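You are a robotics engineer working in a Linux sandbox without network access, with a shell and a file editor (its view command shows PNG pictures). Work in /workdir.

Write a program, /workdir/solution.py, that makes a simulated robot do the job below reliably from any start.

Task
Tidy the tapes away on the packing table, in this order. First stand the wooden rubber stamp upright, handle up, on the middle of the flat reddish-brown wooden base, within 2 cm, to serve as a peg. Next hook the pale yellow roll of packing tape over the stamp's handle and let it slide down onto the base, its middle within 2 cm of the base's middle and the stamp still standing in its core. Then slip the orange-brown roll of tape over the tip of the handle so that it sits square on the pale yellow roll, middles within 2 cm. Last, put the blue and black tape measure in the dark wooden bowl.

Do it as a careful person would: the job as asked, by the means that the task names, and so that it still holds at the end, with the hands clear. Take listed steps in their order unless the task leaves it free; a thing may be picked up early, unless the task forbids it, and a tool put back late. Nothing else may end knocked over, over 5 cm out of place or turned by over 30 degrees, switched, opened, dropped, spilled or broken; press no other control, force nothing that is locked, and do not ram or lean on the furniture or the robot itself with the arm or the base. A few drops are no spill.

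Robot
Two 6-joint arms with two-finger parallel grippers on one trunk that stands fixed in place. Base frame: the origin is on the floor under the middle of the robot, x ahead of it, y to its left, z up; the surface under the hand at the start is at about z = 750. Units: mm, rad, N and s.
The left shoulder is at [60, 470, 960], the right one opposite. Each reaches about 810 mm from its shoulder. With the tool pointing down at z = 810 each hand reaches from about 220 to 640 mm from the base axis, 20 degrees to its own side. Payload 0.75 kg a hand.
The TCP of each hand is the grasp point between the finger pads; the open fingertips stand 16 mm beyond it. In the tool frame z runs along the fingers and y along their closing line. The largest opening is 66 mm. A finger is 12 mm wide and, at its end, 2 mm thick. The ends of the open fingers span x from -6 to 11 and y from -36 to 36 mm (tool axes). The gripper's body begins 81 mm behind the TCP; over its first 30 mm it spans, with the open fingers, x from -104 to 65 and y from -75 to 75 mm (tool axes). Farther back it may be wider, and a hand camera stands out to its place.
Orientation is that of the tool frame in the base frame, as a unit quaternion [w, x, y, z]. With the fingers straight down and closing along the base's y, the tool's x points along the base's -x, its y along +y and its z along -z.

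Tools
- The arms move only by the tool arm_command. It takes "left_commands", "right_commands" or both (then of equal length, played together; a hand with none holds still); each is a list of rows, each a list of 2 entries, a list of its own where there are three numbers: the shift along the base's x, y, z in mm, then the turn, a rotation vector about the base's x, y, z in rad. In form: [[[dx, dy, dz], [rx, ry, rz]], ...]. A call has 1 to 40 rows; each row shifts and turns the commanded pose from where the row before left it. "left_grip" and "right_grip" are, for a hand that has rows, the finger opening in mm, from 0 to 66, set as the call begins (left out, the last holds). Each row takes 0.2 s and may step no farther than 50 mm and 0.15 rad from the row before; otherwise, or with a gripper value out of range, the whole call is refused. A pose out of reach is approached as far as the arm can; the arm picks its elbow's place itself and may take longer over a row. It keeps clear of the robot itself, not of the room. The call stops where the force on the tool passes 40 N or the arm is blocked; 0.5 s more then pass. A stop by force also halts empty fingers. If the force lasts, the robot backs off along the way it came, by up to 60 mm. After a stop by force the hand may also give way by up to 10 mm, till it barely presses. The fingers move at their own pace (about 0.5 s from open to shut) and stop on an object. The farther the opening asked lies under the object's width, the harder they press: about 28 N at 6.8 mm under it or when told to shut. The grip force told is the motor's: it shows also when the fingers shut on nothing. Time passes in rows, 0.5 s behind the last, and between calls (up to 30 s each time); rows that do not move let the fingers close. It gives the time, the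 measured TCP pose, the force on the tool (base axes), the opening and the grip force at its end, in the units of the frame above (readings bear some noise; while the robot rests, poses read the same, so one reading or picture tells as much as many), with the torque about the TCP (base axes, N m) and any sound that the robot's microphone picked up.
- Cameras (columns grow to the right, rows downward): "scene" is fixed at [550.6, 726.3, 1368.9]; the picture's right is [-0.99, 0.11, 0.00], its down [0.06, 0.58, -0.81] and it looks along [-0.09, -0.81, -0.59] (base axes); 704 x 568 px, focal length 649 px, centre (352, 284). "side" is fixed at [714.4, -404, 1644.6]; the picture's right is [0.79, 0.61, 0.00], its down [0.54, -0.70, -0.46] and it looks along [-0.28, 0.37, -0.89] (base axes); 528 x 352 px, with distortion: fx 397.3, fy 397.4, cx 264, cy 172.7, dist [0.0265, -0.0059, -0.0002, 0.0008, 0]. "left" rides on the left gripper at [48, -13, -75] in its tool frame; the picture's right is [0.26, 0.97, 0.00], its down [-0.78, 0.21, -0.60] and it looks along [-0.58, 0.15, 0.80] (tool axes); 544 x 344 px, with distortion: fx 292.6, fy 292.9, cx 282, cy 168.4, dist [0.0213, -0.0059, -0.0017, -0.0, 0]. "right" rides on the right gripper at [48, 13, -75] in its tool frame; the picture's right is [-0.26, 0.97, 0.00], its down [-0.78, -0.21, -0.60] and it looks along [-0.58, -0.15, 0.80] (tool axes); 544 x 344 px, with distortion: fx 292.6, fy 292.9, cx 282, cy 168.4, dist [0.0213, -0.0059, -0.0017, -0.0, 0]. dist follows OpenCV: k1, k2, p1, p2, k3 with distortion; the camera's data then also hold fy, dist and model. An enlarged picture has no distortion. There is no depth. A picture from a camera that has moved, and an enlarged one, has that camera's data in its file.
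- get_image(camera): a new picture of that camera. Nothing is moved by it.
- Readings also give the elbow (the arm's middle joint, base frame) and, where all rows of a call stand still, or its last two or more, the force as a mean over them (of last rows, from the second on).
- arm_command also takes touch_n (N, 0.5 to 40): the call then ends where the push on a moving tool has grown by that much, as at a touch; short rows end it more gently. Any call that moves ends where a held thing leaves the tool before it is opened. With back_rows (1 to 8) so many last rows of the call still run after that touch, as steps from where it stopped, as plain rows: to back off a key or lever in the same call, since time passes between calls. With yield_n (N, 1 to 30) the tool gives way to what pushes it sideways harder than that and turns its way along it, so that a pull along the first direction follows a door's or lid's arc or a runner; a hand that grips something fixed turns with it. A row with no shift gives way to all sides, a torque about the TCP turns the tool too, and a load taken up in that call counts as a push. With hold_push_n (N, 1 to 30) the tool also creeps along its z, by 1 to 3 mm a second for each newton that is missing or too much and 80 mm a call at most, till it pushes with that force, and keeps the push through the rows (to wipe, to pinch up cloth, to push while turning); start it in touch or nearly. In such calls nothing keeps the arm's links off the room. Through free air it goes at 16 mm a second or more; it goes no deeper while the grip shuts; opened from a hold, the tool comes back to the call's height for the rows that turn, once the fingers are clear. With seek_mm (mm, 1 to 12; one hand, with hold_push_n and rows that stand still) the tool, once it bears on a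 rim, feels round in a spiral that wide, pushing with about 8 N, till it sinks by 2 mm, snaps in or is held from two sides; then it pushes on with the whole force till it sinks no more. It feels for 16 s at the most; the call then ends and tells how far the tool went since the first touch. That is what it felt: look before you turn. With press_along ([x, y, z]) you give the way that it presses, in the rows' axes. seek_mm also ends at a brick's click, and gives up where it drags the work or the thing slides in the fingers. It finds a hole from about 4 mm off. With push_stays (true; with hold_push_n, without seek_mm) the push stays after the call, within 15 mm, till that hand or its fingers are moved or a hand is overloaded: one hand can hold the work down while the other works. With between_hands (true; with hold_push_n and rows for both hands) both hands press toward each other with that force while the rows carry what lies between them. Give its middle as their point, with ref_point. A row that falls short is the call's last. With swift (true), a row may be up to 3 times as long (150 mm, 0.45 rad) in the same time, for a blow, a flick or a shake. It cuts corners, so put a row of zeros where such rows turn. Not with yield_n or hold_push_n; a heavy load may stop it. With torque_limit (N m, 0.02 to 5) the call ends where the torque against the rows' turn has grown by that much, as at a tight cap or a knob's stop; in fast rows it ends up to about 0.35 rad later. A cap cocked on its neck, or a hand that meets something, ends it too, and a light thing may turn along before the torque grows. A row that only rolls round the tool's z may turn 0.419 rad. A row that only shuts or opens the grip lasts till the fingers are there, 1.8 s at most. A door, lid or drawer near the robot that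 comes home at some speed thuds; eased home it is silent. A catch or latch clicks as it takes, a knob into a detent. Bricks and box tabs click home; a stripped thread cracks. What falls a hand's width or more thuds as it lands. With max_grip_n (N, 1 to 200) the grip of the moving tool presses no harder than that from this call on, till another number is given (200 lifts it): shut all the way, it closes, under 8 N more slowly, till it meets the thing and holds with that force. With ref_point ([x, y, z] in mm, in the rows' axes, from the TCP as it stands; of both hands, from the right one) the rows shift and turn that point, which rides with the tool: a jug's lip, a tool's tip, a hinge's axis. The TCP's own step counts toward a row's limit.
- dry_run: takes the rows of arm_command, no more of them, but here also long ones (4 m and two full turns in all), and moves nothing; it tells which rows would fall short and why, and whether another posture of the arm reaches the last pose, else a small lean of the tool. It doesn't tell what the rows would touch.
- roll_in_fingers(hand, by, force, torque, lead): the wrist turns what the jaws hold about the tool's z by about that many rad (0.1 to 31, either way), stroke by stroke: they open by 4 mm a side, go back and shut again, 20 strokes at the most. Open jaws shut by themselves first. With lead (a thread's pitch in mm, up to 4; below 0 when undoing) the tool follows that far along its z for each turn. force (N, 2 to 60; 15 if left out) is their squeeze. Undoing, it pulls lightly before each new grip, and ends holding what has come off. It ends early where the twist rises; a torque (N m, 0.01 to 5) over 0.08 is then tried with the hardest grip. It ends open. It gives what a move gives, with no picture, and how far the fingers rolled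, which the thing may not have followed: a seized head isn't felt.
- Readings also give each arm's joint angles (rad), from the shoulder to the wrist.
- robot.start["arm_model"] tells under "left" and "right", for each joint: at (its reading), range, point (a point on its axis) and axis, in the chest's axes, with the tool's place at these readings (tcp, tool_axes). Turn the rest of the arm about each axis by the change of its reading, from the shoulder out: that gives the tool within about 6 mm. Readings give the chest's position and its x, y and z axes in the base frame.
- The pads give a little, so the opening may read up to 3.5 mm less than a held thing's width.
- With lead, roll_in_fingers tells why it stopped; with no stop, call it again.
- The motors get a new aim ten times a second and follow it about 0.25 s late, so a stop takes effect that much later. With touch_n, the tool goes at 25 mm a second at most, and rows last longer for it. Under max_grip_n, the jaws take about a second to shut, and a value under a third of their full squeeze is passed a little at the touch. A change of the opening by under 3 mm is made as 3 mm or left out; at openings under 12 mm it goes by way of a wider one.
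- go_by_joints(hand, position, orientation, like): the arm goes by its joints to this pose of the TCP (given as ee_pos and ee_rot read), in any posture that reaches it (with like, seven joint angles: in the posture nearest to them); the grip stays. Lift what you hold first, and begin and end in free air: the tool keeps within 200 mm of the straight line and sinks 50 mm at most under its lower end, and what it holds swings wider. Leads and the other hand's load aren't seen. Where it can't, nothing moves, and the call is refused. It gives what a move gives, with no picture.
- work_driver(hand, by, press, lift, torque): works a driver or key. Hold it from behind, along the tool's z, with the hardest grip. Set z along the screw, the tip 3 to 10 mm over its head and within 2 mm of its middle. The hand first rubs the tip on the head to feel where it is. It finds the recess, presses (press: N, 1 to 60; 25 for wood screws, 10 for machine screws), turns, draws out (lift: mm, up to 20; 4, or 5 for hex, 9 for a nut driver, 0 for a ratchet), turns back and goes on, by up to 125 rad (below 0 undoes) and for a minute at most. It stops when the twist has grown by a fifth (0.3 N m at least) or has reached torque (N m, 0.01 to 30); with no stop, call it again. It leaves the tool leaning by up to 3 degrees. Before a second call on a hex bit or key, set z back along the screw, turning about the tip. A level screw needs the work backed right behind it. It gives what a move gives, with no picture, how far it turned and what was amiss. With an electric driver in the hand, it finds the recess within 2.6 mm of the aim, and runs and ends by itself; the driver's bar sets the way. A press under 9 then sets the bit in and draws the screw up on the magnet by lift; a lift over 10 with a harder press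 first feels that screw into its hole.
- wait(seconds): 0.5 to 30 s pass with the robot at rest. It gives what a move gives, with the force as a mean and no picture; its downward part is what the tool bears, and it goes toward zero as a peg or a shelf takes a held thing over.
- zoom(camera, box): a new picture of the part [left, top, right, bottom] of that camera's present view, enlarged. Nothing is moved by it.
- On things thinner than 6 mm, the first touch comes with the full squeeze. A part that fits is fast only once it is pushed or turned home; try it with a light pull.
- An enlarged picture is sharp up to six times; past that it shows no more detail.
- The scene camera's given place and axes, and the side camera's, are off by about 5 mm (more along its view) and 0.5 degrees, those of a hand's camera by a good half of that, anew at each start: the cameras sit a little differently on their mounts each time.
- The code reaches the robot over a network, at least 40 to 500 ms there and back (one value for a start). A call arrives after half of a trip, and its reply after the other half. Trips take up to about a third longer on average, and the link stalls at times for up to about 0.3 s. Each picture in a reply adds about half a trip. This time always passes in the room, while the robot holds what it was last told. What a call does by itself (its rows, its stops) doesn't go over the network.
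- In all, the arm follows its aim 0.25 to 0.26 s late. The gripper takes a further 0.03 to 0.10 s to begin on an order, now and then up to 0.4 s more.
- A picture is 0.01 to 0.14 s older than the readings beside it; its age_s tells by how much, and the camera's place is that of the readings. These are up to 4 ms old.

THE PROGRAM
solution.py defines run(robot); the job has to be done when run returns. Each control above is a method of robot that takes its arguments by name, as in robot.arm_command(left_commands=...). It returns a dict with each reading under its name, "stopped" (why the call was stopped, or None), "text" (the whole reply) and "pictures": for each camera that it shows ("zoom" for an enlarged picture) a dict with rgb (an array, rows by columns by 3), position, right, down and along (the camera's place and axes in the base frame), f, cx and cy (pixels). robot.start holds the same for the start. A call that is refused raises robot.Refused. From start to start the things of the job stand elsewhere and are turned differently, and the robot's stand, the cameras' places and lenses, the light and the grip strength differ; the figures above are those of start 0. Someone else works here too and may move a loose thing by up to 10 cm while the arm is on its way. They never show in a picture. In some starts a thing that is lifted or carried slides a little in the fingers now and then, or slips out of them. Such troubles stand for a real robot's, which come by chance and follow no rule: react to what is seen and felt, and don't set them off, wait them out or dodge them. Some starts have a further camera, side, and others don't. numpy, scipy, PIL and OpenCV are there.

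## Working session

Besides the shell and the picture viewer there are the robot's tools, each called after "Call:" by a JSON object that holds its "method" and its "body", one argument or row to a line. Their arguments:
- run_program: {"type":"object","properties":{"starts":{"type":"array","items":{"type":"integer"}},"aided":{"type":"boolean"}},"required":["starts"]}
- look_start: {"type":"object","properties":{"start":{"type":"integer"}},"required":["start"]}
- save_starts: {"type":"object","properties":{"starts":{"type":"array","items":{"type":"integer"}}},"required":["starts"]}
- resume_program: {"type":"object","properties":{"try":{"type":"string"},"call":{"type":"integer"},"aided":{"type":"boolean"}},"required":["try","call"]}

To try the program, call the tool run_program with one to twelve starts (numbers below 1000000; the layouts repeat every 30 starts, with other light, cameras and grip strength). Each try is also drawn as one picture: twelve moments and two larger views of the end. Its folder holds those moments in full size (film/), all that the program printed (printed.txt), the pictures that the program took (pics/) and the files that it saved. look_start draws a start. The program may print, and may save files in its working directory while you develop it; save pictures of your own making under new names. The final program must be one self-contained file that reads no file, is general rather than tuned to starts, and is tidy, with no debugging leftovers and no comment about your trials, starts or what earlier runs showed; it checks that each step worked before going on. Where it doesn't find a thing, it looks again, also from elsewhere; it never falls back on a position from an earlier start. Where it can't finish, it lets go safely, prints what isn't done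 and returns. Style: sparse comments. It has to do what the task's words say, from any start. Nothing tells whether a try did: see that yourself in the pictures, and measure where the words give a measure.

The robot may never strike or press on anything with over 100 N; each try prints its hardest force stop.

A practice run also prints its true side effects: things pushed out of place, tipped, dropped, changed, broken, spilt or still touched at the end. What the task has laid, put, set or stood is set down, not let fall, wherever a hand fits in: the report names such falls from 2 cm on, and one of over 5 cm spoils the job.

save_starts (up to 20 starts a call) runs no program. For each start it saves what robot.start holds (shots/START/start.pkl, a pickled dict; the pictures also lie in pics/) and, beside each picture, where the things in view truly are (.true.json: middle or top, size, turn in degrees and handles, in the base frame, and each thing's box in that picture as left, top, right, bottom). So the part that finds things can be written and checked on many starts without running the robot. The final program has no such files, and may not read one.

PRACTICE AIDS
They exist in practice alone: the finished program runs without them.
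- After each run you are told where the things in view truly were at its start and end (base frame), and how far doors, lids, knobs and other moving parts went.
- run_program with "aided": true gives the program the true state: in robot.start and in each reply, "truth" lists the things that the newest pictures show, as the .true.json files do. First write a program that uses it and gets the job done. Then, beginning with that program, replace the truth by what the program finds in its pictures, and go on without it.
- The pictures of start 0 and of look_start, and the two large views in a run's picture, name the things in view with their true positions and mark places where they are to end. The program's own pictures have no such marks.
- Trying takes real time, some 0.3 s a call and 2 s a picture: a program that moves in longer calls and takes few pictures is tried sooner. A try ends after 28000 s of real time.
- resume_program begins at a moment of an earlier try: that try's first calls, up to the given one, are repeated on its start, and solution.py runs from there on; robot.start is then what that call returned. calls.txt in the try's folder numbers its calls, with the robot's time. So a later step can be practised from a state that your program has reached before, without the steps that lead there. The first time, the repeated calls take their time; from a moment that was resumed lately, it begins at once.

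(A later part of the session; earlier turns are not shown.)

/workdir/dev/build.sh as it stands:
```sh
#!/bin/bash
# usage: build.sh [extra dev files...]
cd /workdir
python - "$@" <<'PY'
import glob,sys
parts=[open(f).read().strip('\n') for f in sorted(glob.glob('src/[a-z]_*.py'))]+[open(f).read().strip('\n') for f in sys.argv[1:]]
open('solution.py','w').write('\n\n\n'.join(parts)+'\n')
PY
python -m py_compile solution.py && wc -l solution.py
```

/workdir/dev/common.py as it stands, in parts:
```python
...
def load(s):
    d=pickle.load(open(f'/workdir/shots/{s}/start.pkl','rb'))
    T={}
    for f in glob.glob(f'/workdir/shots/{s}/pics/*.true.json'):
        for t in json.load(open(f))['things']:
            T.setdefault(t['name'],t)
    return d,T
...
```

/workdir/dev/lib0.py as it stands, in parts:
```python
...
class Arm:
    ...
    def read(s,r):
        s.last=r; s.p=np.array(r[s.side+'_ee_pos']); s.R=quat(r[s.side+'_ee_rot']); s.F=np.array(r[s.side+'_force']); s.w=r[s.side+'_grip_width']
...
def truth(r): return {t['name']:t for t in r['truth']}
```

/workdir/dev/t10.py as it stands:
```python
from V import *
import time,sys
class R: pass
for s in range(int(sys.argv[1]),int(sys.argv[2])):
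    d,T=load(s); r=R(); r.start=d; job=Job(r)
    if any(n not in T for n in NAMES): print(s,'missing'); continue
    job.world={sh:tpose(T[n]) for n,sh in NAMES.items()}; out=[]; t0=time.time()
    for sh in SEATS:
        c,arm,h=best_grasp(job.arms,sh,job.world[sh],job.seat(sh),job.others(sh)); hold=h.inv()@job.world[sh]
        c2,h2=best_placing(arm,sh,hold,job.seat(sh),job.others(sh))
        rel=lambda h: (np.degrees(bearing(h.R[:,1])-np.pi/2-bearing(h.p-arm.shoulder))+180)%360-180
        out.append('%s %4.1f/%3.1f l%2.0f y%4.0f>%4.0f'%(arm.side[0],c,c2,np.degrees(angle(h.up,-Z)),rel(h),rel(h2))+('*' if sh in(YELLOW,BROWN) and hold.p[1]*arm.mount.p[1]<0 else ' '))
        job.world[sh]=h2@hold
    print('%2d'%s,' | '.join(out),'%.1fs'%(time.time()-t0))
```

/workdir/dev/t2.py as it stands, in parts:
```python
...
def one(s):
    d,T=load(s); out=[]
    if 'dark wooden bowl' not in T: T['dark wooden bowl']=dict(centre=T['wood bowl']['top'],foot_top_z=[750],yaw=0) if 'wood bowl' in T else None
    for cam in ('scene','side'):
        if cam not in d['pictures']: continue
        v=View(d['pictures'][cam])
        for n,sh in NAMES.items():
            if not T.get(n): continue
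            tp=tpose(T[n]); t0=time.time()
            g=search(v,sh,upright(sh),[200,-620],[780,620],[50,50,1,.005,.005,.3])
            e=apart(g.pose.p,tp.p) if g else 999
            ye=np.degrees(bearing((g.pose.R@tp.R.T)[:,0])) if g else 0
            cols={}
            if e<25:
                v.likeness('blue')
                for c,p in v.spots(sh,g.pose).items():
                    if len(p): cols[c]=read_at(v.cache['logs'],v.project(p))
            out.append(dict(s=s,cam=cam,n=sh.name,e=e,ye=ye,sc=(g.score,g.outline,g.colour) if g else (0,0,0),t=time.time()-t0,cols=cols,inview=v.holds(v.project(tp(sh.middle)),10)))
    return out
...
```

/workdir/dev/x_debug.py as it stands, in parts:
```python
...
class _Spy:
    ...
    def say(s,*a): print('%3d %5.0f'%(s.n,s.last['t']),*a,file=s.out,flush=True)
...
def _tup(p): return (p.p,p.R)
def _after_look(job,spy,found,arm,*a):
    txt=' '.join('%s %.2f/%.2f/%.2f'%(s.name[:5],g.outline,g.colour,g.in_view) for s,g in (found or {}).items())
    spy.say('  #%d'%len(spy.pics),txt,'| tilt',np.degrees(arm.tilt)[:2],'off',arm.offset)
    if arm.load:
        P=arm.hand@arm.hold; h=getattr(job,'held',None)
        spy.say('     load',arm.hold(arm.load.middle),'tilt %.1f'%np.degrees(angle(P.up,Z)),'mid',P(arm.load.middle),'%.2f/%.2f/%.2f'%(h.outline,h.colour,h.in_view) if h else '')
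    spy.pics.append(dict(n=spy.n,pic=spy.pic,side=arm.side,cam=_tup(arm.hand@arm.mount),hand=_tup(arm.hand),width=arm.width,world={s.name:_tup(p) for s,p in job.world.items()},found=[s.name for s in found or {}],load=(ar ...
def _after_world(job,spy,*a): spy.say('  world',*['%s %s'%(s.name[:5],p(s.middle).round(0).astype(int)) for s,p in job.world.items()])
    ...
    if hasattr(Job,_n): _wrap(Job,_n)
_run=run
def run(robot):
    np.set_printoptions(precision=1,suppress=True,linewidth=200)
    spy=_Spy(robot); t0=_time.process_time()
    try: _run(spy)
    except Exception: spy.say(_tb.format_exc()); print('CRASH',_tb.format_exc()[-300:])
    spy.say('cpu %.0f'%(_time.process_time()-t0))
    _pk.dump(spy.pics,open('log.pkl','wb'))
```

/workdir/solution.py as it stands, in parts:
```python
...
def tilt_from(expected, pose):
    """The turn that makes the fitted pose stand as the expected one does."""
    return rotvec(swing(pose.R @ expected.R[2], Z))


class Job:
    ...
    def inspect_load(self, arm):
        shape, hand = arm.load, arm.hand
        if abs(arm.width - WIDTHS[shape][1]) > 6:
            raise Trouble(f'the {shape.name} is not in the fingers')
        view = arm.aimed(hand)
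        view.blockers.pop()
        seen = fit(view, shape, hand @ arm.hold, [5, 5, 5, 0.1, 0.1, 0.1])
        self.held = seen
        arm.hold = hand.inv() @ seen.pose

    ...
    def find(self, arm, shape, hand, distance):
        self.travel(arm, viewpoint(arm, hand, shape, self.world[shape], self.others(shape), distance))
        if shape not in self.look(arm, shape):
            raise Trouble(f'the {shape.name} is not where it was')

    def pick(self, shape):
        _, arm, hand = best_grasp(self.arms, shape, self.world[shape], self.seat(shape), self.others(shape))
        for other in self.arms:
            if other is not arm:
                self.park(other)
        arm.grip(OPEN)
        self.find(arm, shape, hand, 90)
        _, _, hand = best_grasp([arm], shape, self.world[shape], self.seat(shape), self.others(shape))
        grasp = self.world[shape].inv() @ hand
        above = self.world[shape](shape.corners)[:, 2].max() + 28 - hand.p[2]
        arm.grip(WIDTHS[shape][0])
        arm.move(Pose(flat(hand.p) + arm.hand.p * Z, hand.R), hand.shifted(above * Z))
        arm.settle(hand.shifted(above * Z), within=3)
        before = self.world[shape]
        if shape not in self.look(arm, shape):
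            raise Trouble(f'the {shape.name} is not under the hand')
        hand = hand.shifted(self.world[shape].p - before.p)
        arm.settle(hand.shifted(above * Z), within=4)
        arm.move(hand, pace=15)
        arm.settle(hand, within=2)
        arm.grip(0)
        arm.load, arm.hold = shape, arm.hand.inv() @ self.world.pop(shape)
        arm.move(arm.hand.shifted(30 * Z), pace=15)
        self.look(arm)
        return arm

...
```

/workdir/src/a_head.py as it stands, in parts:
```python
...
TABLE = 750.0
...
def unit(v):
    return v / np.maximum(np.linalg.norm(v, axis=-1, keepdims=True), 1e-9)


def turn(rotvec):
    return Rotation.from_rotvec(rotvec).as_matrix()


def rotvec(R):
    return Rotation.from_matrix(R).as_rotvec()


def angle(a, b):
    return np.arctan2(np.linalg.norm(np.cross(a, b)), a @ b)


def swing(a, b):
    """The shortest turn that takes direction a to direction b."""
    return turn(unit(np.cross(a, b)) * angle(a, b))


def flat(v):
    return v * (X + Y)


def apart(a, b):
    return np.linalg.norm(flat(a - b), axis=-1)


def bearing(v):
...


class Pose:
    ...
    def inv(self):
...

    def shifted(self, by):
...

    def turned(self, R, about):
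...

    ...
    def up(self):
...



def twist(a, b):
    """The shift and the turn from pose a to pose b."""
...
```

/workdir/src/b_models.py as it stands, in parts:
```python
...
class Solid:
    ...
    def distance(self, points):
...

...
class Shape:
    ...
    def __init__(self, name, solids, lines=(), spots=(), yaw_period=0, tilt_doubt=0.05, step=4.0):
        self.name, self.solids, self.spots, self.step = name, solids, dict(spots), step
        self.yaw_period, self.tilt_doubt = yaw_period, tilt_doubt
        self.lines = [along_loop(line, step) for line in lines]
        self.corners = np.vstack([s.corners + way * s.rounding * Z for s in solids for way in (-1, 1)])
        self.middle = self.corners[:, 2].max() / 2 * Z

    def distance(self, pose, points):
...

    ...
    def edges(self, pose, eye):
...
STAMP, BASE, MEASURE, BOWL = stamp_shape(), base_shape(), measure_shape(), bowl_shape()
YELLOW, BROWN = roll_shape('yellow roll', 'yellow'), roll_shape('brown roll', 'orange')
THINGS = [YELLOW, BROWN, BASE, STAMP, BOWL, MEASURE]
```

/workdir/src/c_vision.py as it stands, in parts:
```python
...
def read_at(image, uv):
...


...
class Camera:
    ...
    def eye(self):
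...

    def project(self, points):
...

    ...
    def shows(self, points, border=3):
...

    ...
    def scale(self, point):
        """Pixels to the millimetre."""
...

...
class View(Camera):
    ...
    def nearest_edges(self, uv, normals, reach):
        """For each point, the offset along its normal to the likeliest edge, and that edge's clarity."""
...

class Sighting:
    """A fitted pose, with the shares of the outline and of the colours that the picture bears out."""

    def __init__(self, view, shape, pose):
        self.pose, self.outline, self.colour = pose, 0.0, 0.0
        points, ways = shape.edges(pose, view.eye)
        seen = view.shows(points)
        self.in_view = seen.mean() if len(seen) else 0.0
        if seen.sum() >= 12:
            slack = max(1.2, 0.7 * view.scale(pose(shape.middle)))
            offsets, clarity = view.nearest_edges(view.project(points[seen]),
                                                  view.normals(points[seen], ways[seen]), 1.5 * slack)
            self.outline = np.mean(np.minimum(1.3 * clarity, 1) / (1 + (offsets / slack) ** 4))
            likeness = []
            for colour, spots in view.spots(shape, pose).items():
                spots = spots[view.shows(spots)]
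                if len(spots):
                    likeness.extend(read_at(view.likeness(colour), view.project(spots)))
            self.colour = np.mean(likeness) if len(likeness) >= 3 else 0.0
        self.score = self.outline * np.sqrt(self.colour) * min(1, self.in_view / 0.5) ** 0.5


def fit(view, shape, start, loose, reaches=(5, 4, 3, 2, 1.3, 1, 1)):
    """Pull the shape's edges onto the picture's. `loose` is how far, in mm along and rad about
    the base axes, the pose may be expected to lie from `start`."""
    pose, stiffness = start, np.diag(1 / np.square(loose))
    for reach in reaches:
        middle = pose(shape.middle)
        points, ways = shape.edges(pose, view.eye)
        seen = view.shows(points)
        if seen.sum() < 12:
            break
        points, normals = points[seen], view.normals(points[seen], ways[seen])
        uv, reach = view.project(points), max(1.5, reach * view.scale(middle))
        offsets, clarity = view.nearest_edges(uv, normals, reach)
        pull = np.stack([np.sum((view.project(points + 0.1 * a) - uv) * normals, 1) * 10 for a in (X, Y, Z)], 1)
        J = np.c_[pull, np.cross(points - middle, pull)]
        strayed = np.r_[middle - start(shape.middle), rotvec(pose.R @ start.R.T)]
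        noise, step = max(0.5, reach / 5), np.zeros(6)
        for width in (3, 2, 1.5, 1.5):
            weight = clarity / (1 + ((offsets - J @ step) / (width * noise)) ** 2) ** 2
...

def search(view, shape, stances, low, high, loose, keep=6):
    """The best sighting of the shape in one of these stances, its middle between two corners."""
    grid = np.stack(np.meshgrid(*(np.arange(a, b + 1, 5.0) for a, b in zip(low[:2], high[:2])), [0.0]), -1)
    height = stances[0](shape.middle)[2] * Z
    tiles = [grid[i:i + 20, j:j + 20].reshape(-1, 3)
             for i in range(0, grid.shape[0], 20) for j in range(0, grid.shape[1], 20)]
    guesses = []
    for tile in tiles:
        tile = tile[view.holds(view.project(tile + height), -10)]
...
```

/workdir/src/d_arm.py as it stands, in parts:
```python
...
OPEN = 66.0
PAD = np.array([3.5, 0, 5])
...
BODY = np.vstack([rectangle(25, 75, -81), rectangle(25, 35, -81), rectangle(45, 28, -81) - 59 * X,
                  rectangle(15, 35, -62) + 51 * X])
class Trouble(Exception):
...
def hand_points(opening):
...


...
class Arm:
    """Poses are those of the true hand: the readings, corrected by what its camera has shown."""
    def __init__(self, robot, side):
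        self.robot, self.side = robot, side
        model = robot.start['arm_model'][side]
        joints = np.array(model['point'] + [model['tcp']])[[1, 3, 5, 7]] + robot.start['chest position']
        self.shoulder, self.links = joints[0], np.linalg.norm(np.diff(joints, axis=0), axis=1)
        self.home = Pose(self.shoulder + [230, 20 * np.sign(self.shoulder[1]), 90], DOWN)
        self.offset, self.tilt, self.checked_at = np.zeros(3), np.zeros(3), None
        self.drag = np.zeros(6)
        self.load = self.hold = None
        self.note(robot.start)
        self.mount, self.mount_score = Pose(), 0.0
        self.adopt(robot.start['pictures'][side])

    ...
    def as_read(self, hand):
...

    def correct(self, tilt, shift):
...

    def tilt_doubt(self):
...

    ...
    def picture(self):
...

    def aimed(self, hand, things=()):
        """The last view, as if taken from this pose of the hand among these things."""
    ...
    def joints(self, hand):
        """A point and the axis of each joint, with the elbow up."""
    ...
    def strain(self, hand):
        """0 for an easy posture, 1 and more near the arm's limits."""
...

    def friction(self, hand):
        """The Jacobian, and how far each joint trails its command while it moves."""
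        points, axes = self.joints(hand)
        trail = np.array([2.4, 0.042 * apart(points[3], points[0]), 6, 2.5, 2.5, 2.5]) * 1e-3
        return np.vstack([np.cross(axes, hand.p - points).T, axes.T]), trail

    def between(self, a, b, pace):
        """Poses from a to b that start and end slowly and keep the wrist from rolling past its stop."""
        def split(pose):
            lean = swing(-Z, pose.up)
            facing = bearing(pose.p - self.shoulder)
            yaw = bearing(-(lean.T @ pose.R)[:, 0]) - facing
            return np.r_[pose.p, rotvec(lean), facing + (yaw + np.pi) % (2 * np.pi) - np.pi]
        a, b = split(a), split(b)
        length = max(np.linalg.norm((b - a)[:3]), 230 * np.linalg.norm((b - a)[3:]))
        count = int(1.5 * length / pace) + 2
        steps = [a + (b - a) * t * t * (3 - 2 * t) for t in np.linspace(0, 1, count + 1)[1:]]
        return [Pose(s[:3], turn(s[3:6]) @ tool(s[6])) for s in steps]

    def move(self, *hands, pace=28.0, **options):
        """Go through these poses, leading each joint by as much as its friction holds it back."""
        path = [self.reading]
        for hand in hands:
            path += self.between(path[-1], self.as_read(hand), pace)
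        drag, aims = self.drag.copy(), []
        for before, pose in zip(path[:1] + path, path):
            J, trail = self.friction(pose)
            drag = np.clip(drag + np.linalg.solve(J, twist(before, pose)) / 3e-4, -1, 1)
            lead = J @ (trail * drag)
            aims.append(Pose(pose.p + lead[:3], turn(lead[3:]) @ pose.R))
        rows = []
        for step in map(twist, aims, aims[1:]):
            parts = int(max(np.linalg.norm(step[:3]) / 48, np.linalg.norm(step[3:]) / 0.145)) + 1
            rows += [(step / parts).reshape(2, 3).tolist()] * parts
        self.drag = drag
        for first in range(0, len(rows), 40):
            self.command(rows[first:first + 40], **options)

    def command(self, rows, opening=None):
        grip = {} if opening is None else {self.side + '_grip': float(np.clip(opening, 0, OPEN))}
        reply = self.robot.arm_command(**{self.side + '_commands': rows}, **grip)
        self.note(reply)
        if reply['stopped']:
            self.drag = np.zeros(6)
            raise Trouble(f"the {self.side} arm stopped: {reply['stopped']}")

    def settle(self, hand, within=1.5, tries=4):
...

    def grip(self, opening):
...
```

View /workdir/dev/a.png

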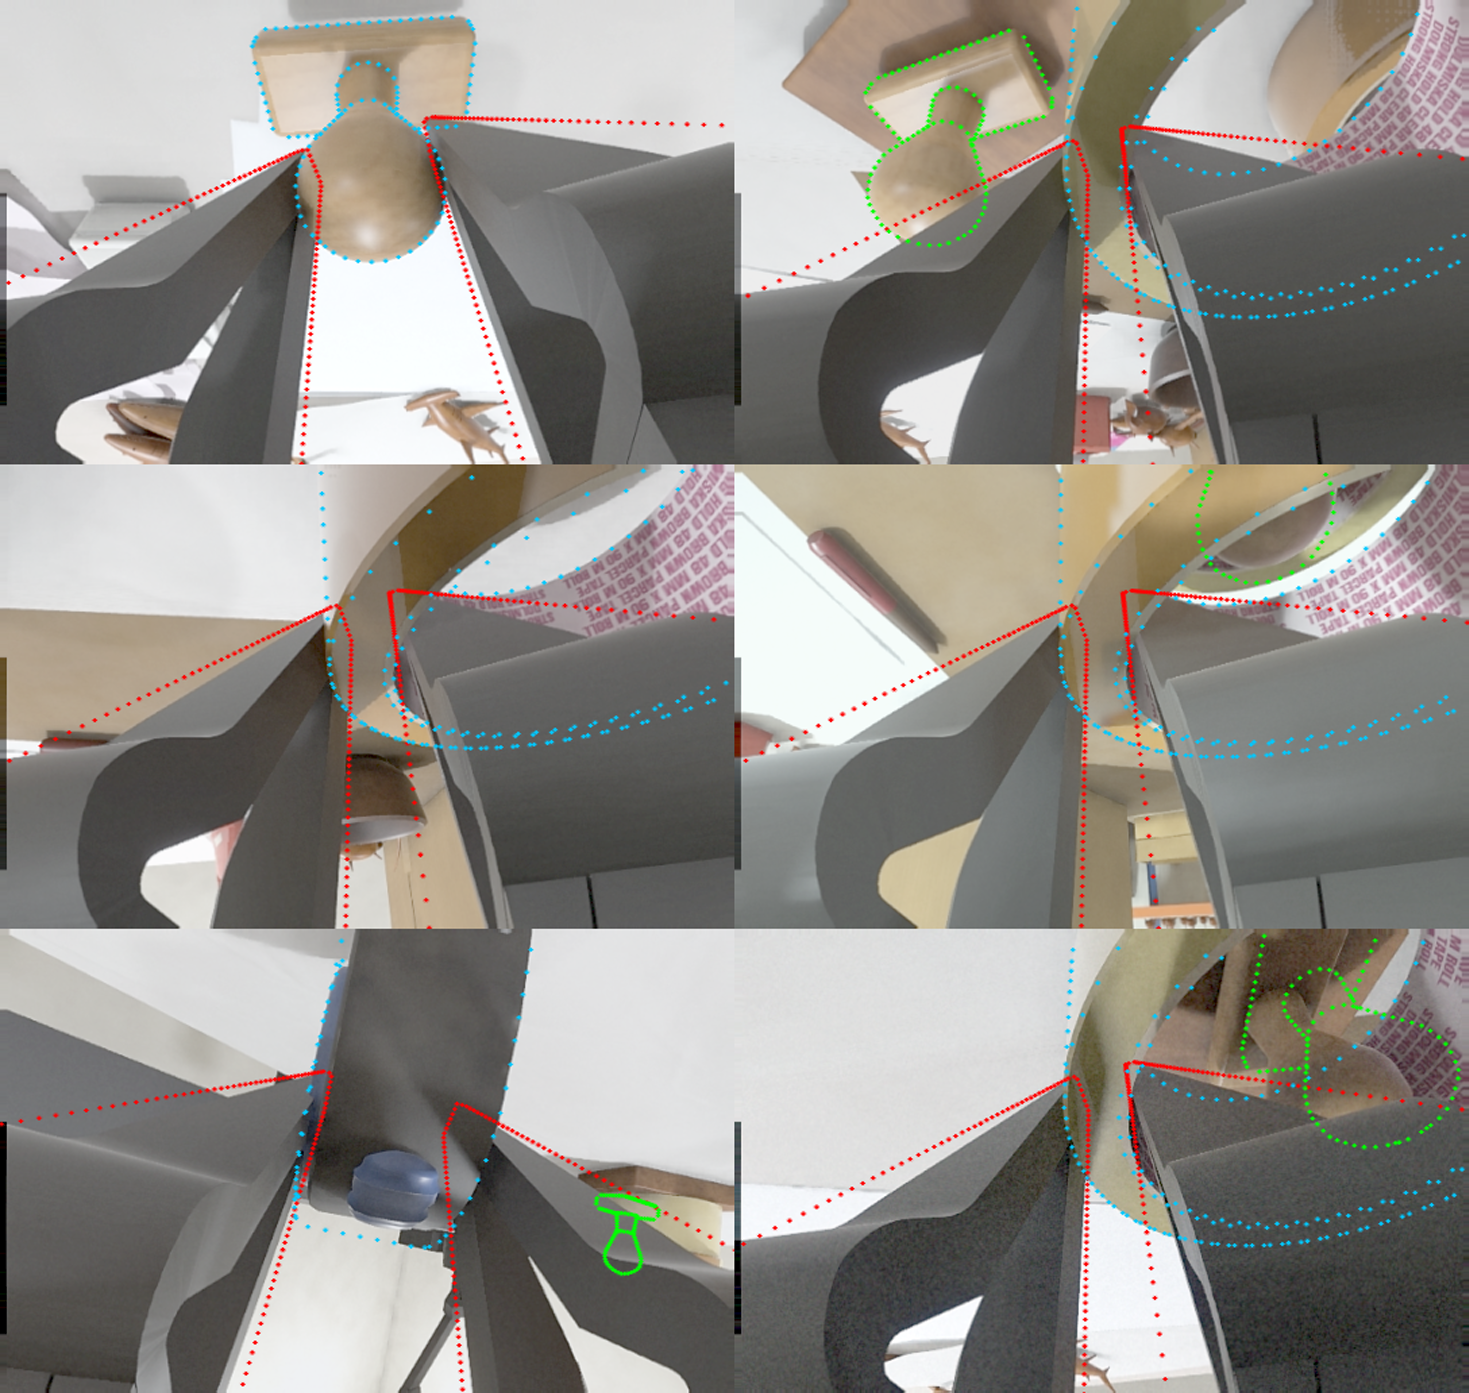

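```bash
cd /workdir; python - <<'EOF'
p='/workdir/src/c_vision.py'; s=open(p).read()
i=s.index("class Sighting:"); j=s.index("def search(")
s=s[:i]+'''class Sighting:
    """A fitted pose, with the shares of the outline and of the colours that the picture bears out."""

    def __init__(self, view, shape, pose, doubt):
        self.pose, self.doubt, self.outline, self.colour = pose, doubt, 0.0, 0.0
        points, ways = shape.edges(pose, view.eye)
        seen = view.shows(points)
        self.in_view = seen.mean() if len(seen) else 0.0
        if seen.sum() >= 12:
            slack = max(1.2, 0.7 * view.scale(pose(shape.middle)))
            offsets, clarity = view.nearest_edges(view.project(points[seen]),
                                                  view.normals(points[seen], ways[seen]), 1.5 * slack)
            self.outline = np.mean(np.minimum(1.3 * clarity, 1) / (1 + (offsets / slack) ** 4))
            likeness = []
            for colour, spots in view.spots(shape, pose).items():
                spots = spots[view.shows(spots)]
                if len(spots):
                    likeness.extend(read_at(view.likeness(colour), view.project(spots)))
            self.colour = np.mean(likeness) if len(likeness) >= 3 else 0.5
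        self.score = self.outline * np.sqrt(self.colour) * min(1, self.in_view / 0.4) ** 0.3


def fit(view, shape, start, loose, reaches=(5, 4, 3, 2, 1.3, 1, 1), axes=np.eye(3)):
    """Pull the shape's edges onto the picture's. `loose` is how far, in mm along and rad about
    the given axes, the pose may be expected to lie from `start`."""
    axes = np.kron(np.eye(2), axes)
    stiffness = axes @ np.diag(1 / np.square(loose)) @ axes.T
    pose, knowledge = start, stiffness
    for reach in reaches:
        middle = pose(shape.middle)
        points, ways = shape.edges(pose, view.eye)
        seen = view.shows(points)
        if seen.sum() < 12:
            break
        points, normals = points[seen], view.normals(points[seen], ways[seen])
        uv, reach = view.project(points), max(1.5, reach * view.scale(middle))
        offsets, clarity = view.nearest_edges(uv, normals, reach)
        pull = np.stack([np.sum((view.project(points + 0.1 * a) - uv) * normals, 1) * 10 for a in (X, Y, Z)], 1)
        J = np.c_[pull, np.cross(points - middle, pull)]
        strayed = np.r_[middle - start(shape.middle), rotvec(pose.R @ start.R.T)]
        noise, step = max(0.5, reach / 4), np.zeros(6)
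        for width in (3, 2, 1.5, 1.5):
            weight = clarity / (1 + ((offsets - J @ step) / (width * noise)) ** 2) ** 2
            weight *= min(1, 30 / len(seen)) / noise ** 2
            knowledge = J.T * weight @ J + stiffness
            step = np.linalg.solve(knowledge, J.T @ (weight * offsets) - stiffness @ strayed)
        pose = pose.turned(turn(step[3:]), middle).shifted(step[:3])
    return Sighting(view, shape, pose, np.sqrt(np.diag(np.linalg.inv(knowledge))))


'''+s[j:]
open(p,'w').write(s)

p='/workdir/src/b_models.py'; s=open(p).read()
s+='''

def stances(shape, fallen, z=TABLE):
    """The ways in which the thing may stand, or else lie, on a level top."""
    if not fallen:
        poses, period = [Pose()], shape.yaw_period
    else:
        tips = {STAMP: [1.56 * X, 1.89 * Y], MEASURE: [np.pi / 2 * X, -np.pi / 2 * X, 1.57 * Y, -1.57 * Y],
                YELLOW: [np.pi / 2 * X], BROWN: [np.pi / 2 * X]}.get(shape, [])
        poses, period = [Pose(R=turn(tip)) for tip in tips], 2 * shape.yaw_period or np.pi
        poses = [pose.shifted(-shape.extent(pose)[0] * Z) for pose in poses]
    yaws = np.arange(0, min(period, 2 * np.pi) - 0.01, np.radians(15)) if period else [0]
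    return [Pose(z * Z, turn(yaw * Z)) @ pose for pose in poses for yaw in yaws]
'''
s=s.replace('''        self.corners = np.vstack([s.corners + way * s.rounding * Z for s in solids for way in (-1, 1)])
        self.middle = self.corners[:, 2].max() / 2 * Z
''','''        self.corners = np.vstack([s.corners + s.rounding * unit(s.corners - s.corners.mean(0)) for s in solids])
        self.middle = self.extent(Pose())[1] / 2 * Z

    def extent(self, pose):
        """The heights of its lowest and its highest point."""
        heights = np.concatenate([pose(s.corners)[:, 2] + way * s.rounding for s in self.solids for way in (-1, 1)])
        return heights.min(), heights.max()
''')
open(p,'w').write(s)

p='/workdir/src/d_arm.py'; s=open(p).read()
i=s.index("    def friction(self"); j=s.index("    def command(self")
s=s[:i]+'''    def friction(self, hand):
        """The Jacobian, how far each joint trails its command while it moves, and how far it sags."""
        points, axes = self.joints(hand)
        reach = apart(points[3], points[0])
        trail = np.array([2.4, 0.042 * reach, 6, 2.5, 2.5, 2.5]) * 1e-3
        sag = np.array([0, 0.075, 0.035, 0, 0, 0]) * (reach - 400) * 1e-3
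        return np.vstack([np.cross(axes, hand.p - points).T, axes.T]), trail, sag

    def between(self, a, b, pace=28.0):
        """Poses from a to b that start and end slowly and keep the wrist from rolling past its stop.
        The lean turns along with the hand, so a load stays level, unless that strains the arm."""
        def split(pose, level):
            lean = swing(-Z, pose.up)
            facing = bearing(pose.p - self.shoulder)
            yaw = facing + (bearing(-(lean.T @ pose.R)[:, 0]) - facing + np.pi) % (2 * np.pi) - np.pi
            return np.r_[pose.p, rotvec(lean) @ turn(level * yaw * Z), yaw]
        paths = []
        for level in (1, 0):
            start, way = split(a, level), split(b, level) - split(a, level)
            count = int(1.5 * max(np.linalg.norm(way[:3]), 230 * np.linalg.norm(way[3:])) / pace) + 2
            steps = [start + way * t * t * (3 - 2 * t) for t in np.linspace(0, 1, count + 1)[1:]]
            path = [Pose(s[:3], turn(turn(level * s[6] * Z) @ s[3:6]) @ tool(s[6])) for s in steps]
            paths.append((max(map(self.strain, path)) - 2 * level, path))
        return min(paths, key=lambda p: p[0])[1]

    def move(self, *hands, pace=28.0):
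        """Go through these poses, leading each joint by as much as friction and weight hold it back."""
        path = [self.reading]
        for hand in hands:
            path += self.between(path[-1], self.as_read(hand), pace)
        aims = []
        for before, pose in zip([None] + path, path):
            J, trail, sag = self.friction(pose)
            if before:
                self.drag = np.clip(self.drag.clip(-1, 1) + np.linalg.solve(J, twist(before, pose)) / 3e-4, -1, 1)
            lead = J @ (trail * self.drag - sag)
            aims.append(Pose(pose.p + lead[:3], turn(lead[3:]) @ pose.R))
        rows = []
        for step in map(twist, aims, aims[1:]):
            parts = int(max(np.linalg.norm(step[:3]) / 48, np.linalg.norm(step[3:]) / 0.145)) + 1
            rows += [(step / parts).reshape(2, 3).tolist()] * parts
        for first in range(0, len(rows), 40):
            self.command(rows[first:first + 40])

    def lower(self, hand, pace):
        """Go down to the pose and tell how far above it something held the hand up."""
        self.move(hand, pace=pace)
        short = self.hand.p[2] - hand.p[2]
        if short > 4:
            J, trail, _ = self.friction(self.reading)
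            self.drag += np.linalg.solve(J, twist(self.hand, hand)) / trail
            self.move(self.hand)
        return short

'''+s[j:]
s=s.replace("""            self.drag = np.zeros(6)
            raise Trouble(f"the {self.side} arm stopped: {reply['stopped']}")""","""            self.drag = np.zeros(6)
            raise Trouble(f"the {self.side} arm {reply['stopped']}")""")
open(p,'w').write(s)
EOF
cat > src/e_plan.py <<'EOF'

# ---------------------------------------------------------------- choosing grasps and viewpoints

# What each thing is to rest on, and how far above that one's foot.
SEATS = {STAMP: (BASE, 20), YELLOW: (STAMP, 0), BROWN: (YELLOW, 48), MEASURE: (BOWL, 13)}
# The opening to come in with, and the width where the thing is held.
WIDTHS = {STAMP: (58, 30), YELLOW: (34, 12), BROWN: (36, 12), MEASURE: (64, 33)}
WALL = 43.9
YAWS = np.radians(np.arange(0, 360, 15))
LEANS = np.radians([0, 10, 20, 27, 34, 40, 46])


def cheapest(options):
    return min(options, key=lambda option: option[0])


def grasps(shape, camera_side):
    """Poses of the hand in the thing's frame, each with a cost of its own."""
    def at(point, R, cost=0.0):
        return cost + angle(R[:, 2], -Z) ** 2, Pose(point - R @ PAD, R)

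    for lean in LEANS:
        if shape is STAMP:
            yield from (at(61 * Z, tool(yaw, lean)) for yaw in YAWS)
        elif shape is MEASURE:
            yield from (at(42 * Z, tool(yaw, way * lean)) for yaw in (0, np.pi) for way in (1, -1))
        else:
            rim = (38 if shape is YELLOW else 35) * Z
            for R in (tool(yaw, lean) for yaw in YAWS):
                yield at(rim - WALL * camera_side * R[:, 1], R)
                yield at(rim + WALL * camera_side * R[:, 1], R, 1.5)


def crowding(points, things, room=18.0):
    gaps = [shape.distance(pose, points).min() for shape, pose in things
            if np.linalg.norm(points - pose(shape.middle), axis=1).min() < 80 + room]
    gaps.append(points[:, 2].min() - TABLE + 2)
    return sum(4 * max(1 - gap / room, 0) ** 2 + 20 * (gap < 2) for gap in gaps)


def awkwardness(arm, hand, opening, things):
    cost = arm.strain(hand)
    if cost > 50:
        return cost
    return max(cost, arm.strain(hand.shifted(70 * Z))) + crowding(hand(hand_points(opening)), things)


def best_placing(arm, shape, hold, seat, things):
    """The cost and the pose of the hand that sets its load upright on the seat most easily."""
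    outward = unit(flat(seat - arm.shoulder))
    options = []
    for yaw in YAWS:
        hand = Pose(seat, turn(yaw * Z)) @ hold.inv()
        cost = awkwardness(arm, hand, WIDTHS[shape][1] + 9, things)
        if shape is MEASURE:
            overhang = np.max((hand(BODY) - seat) @ outward)
            cost += max((overhang - 65) / 15, 0) ** 2
        options.append((cost, hand))
    return cheapest(options)


def best_grasp(arms, shape, pose, seat, things):
    """The cost, the arm and the pose of the hand for taking the thing to the seat."""
    options = [(cost + awkwardness(arm, pose @ grasp, WIDTHS[shape][0], things), arm, grasp)
               for arm in arms for cost, grasp in grasps(shape, np.sign(arm.mount.p[1]))]
    best, placings = (np.inf, None, None), {}
    for cost, arm, grasp in sorted(options, key=lambda option: option[0]):
        if cost < min(best[0], 50):
            hold = grasp.inv()
            kind = arm, *np.round(hold.p / 3), *np.round(hold.up * 20)
            if kind not in placings:
                placings[kind] = best_placing(arm, shape, hold, seat, things)[0]
            best = cheapest([best, (cost + placings[kind], arm, pose @ grasp)])
    return best


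def headroom(arm, path, things, margin, gap=22.0):
    """How high the hand has to be along the path to clear all that stands within the margin."""
    local = hand_points(arm.width)
    if arm.load:
        local = np.vstack([local, arm.hold(arm.load.corners)])
    points = np.vstack([hand(local) - hand.p[2] * Z for hand in path])
    height = TABLE + 25 - points[:, 2].min()
    for shape, pose in things:
        middle = pose(shape.middle)
        near = apart(points, middle) < apart(pose(shape.corners), middle).max() + margin
        if near.any():
            height = max(height, shape.extent(pose)[1] - points[near, 2].min())
    return height + gap


def viewpoint(arm, hand, shape, world, above):
    """A pose near the given one, and turned like it, from which the hand's camera sees the thing well."""
    back, aside = unit(flat(hand.R[:, 0])), unit(flat(hand.R[:, 1]))
    others = [(other, pose) for other, pose in world.items() if other is not shape]
    options = []
    for a in range(-20, 101, 20):
        for b in range(-100, 101, 20) if arm.load else range(-40, 41, 20):
            there = hand.shifted(a * back + b * aside)
            there.p[2] = max(hand.p[2] + above, headroom(arm, [there], world.items(), 60))
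            share = arm.aimed(there, others).share(shape, world[shape], border=25)
            options.append((0.05 * arm.strain(there) - share + np.linalg.norm(there.p - hand.p) / 500, there))
    return cheapest(options)[1]
EOF
cat > src/f_job.py <<'EOF'

# ---------------------------------------------------------------- the job

SURE = 0.45
REGION = [200, -620], [780, 620]


def tilt_from(expected, pose):
    """The turn that makes the fitted pose stand as the expected one does."""
    return rotvec(swing(pose.R @ expected.R[2], Z))


def levelled(shape, pose, expected, eye):
    """The fitted pose in the expected stance, moved along the sight line to the expected height."""
    middle = pose(shape.middle)
    ray = middle - eye
    pose = pose.turned(turn(tilt_from(expected, pose)), middle)
    return pose.shifted(ray * (expected(shape.middle) - middle)[2] / ray[2])


class Job:
    def __init__(self, robot):
        self.robot = robot
        self.arms = [Arm(robot, side) for side in ('left', 'right')]
        self.world = {}

    def others(self, shape):
        return [(other, pose) for other, pose in self.world.items() if other is not shape]

    def seat(self, shape):
        support, height = SEATS[shape]
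        return self.world[support].p + height * Z

    # -- looking

    def survey(self, pictures):
        views = [View(pictures[name]) for name in ('scene', 'side') if name in pictures]
        for shape in THINGS:
            for view in views:
                standing = stances(shape, False)
                seen = search(view, shape, standing, *REGION, [50, 50, 1, 0.005, 0.005, 0.3])
                if seen and seen.score > SURE:
                    self.world[shape] = levelled(shape, seen.pose, standing[0], view.eye)
                    break

    def look(self, arm, wanted=None):
        """Take a picture with the hand, correct the hand's pose by it and update the things near by."""
        arm.picture()
        if arm.load:
            self.inspect_load(arm)
        doubt = arm.tilt_doubt()
        depth, span = 1 + 180 * doubt, 8 + 500 * doubt
        found = {}
        for shape, expected in self.world.items():
            view, middle = arm.aimed(arm.hand, self.others(shape)), expected(shape.middle)
            if shape is wanted or apart(middle, arm.hand.p) < 200 and view.share(shape, expected) > 0.3:
                loose = [30, 30, 2 * depth, 2 * doubt, 2 * doubt, 0.2]
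                seen = [fit(view, shape, expected, loose),
                        search(view, shape, [expected], middle - span, middle + span, loose, keep=3)]
                seen = max(filter(None, seen), key=lambda s: s.score)
                if seen.score > SURE:
                    found[shape] = seen
        if not found:
            return found

        tilts = np.array([tilt_from(self.world[shape], seen.pose) for shape, seen in found.items()])
        weights = np.array([1 / (seen.doubt[3:] ** 2 + shape.tilt_doubt ** 2) for shape, seen in found.items()])
        tilt = np.sum(weights * tilts, 0) / (weights.sum(0) + doubt ** -2)
        if weights[:, :2].sum(0).min() > 0.02 ** -2:
            arm.checked_at = arm.reading.p
        arm.correct(tilt, np.zeros(3))

        for shape, seen in found.items():
            pose = seen.pose.turned(turn(tilt), arm.hand.p)
            pose = pose.turned(turn(tilt_from(self.world[shape], pose)), pose(shape.middle))
            found[shape] = fit(arm.aimed(arm.hand, self.others(shape)), shape, pose,
                               [10, 10, 2 * depth, 0.006, 0.006, 0.1], (3, 2, 1.3, 1))
        rises = [(self.world[shape].p - seen.pose.p)[2] for shape, seen in found.items()]
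        weights = np.array([1 / (seen.doubt[2] ** 2 + (1 if shape is wanted else 4)) for shape, seen in found.items()])
        rise = weights @ rises / (weights.sum() + depth ** -2) * Z
        poses = {shape: levelled(shape, seen.pose.shifted(rise), self.world[shape], arm.view.eye + rise)
                 for shape, seen in found.items()}
        # The thing that seems to have moved least tells how far off the hand is.
        shift = min((self.world[shape](shape.middle) - pose(shape.middle) for shape, pose in poses.items()),
                    key=np.linalg.norm)
        arm.correct(np.zeros(3), rise + shift)
        self.world.update({shape: pose.shifted(shift) for shape, pose in poses.items()})
        return found

    def inspect_load(self, arm):
        shape, hand = arm.load, arm.hand
        if abs(arm.width - WIDTHS[shape][1]) > 6:
            raise Trouble(f'the {shape.name} is not in the fingers')
        view = arm.aimed(hand)
        view.blockers.pop()
        seen = fit(view, shape, hand @ arm.hold, [4, 1, 4, 0.05, 0.1, 0.05], axes=hand.R)
        self.held = seen
        arm.hold = hand.inv() @ seen.pose

    # -- moving

    def travel(self, arm, goal, margin=110):
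        start = arm.hand
        height = headroom(arm, [start] + arm.between(start, goal), self.world.items(), margin)
        if start.p[2] < height - 3:
            arm.move(start.shifted((height - start.p[2]) * Z))
        over = goal.shifted(max(height - goal.p[2], 0) * Z)
        arm.move(over)
        arm.settle(over, within=6, tries=1)
        if over.p[2] > goal.p[2] + 3:
            arm.move(goal)

    def find(self, arm, shape, hand, above):
        self.travel(arm, viewpoint(arm, hand, shape, self.world, above))
        if shape not in self.look(arm, shape):
            raise Trouble(f'the {shape.name} is not where it was')

    def pick(self, shape):
        _, arm, hand = best_grasp(self.arms, shape, self.world[shape], self.seat(shape), self.others(shape))
        for other in self.arms:
            if other is not arm:
                self.park(other)
        arm.grip(OPEN)
        self.find(arm, shape, hand, 85)
        _, _, hand = best_grasp([arm], shape, self.world[shape], self.seat(shape), self.others(shape))
        above = (shape.extent(self.world[shape])[1] + 30 - hand.p[2]) * Z
        arm.grip(WIDTHS[shape][0])
        arm.move(Pose(flat(hand.p) + arm.hand.p * Z, hand.R), hand.shifted(above))
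        arm.settle(hand.shifted(above), within=4)
        before = self.world[shape]
        if shape not in self.look(arm, shape):
            raise Trouble(f'the {shape.name} is not under the hand')
        hand = hand.shifted(self.world[shape](shape.middle) - before(shape.middle))
        arm.settle(hand.shifted(above), within=5)
        if arm.lower(hand, pace=15) > 9:
            raise Trouble(f'the fingers came down on something at the {shape.name}')
        arm.settle(hand, within=3, tries=1)
        arm.grip(0)
        hold = arm.hand.inv() @ self.world.pop(shape)
        arm.load, arm.hold = shape, hold.shifted(((hand.inv() @ before).p - hold.p) * Y)
        arm.move(arm.hand.shifted(30 * Z), pace=15)
        self.look(arm)
        return arm

    def place(self, arm):
        shape = arm.load
        support = SEATS[shape][0]
        _, hand = best_placing(arm, shape, arm.hold, self.seat(shape), self.others(shape))
        self.find(arm, support, hand, 40)
        R = turn(bearing((hand @ arm.hold).R[:, 0]) * Z)

        def goal(height):
            return Pose(self.seat(shape) + height * Z, R) @ arm.hold.inv()
        over = headroom(arm, [arm.hand, goal(0)], self.world.items(), 15, gap=15) - goal(0).p[2]
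        self.travel(arm, goal(over + 7), margin=15)
        arm.settle(goal(over), within=4)
        height = 26 if shape is YELLOW else 12
        if arm.lower(goal(height), pace=15) > 9:
            raise Trouble(f'the {shape.name} came down on something')
        arm.settle(goal(height), within=3, tries=1)
        self.look(arm, support)
        arm.settle(goal(height), within=2)
        for depth in (6, 11, 16):
            if arm.lower(goal(-depth), pace=8) > 4:
                break
        pose = arm.hand @ arm.hold
        if pose.p[2] > self.seat(shape)[2] + 8:
            raise Trouble(f'the {shape.name} did not go all the way down')
        arm.grip(arm.width + 10)
        self.world[shape] = Pose(flat(pose.p) + self.seat(shape) * Z, R)
        arm.load = None
        arm.move(arm.hand.shifted(55 * Z), pace=12)
        arm.grip(OPEN)
        self.find(arm, shape, hand, 70)

    def park(self, arm):
        if np.linalg.norm(arm.hand.p - arm.home.p) > 50:
            self.travel(arm, arm.home)

    def work(self):
        self.survey(self.robot.start['pictures'])
        for shape in SEATS:
            self.place(self.pick(shape))
        for arm in self.arms:
            self.park(arm)


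def run(robot):
    Job(robot).work()
EOF
python - <<'EOF'
p='/workdir/dev/x_debug.py'; s=open(p).read()
s=s.replace('''    spy.pics.append(dict(n=spy.n''','''        sup=SEATS[arm.load][0]
        if sup in (found or {}) and sup.name in spy.truth and arm.load.name in spy.truth:
            est=P(arm.load.middle)-job.world[sup](sup.middle); tru=np.array(spy.truth[arm.load.name]['centre'])-spy.truth[sup.name]['centre']
            spy.say('     REL',arm.load.name[:5],'dist %.0f'%apart(est,0*Z),'err',(est-tru)@turn(bearing(arm.hand.R[:,1])*Z),'true tilt',spy.truth[arm.load.name]['tilt'])
    spy.pics.append(dict(n=spy.n''')
s=s.replace('''_run=run''','''_moves=[]; _mv=Arm.move
def _move(a,*h,**k):
    r0=a.reading; _mv(a,*h,**k); _moves.append((a.side,_tup(r0),_tup(a.as_read(h[-1])),_tup(a.reading),a.drag.copy(),a.load.name if a.load else None,k.get('pace')))
Arm.move=_move
_run=run''')
s=s.replace("    _pk.dump(spy.pics,open('log.pkl','wb'))","    _pk.dump(spy.pics,open('log.pkl','wb')); _pk.dump(_moves,open('moves.pkl','wb'))")
s=s.replace("print('CRASH',_tb.format_exc()[-300:])","print('CRASH',_tb.format_exc().strip().split('\\n')[-1][-150:])")
open(p,'w').write(s)
EOF
sed -i 's/upright(sh)/stances(sh,False)/' dev/t2.py; dev/build.sh dev/x_debug.py; cd dev; python t10.py 0 3
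```

```text
1037 solution.py
 0 r  0.0/0.0 l10 y  -0>  -2  | r  2.1/2.0 l10 y  59>   3  | l  1.0/0.3 l34 y 104>  23  | l  5.3/3.4 l46 y-114>  -0  0.7s
 1 r  0.3/0.1 l10 y -74>  -7  | r  2.1/2.0 l10 y  61> -17  | l  0.5/0.2 l20 y -67>  21  | l  0.9/0.7 l27 y  39>-148  0.7s
 2 r  0.7/0.0 l27 y -83> -19  | r  2.9/2.8 l10 y  52> -46  | l  0.1/0.0 l 0 y -46>   5  | l  0.8/0.6 l27 y -15>-144  0.7s
```

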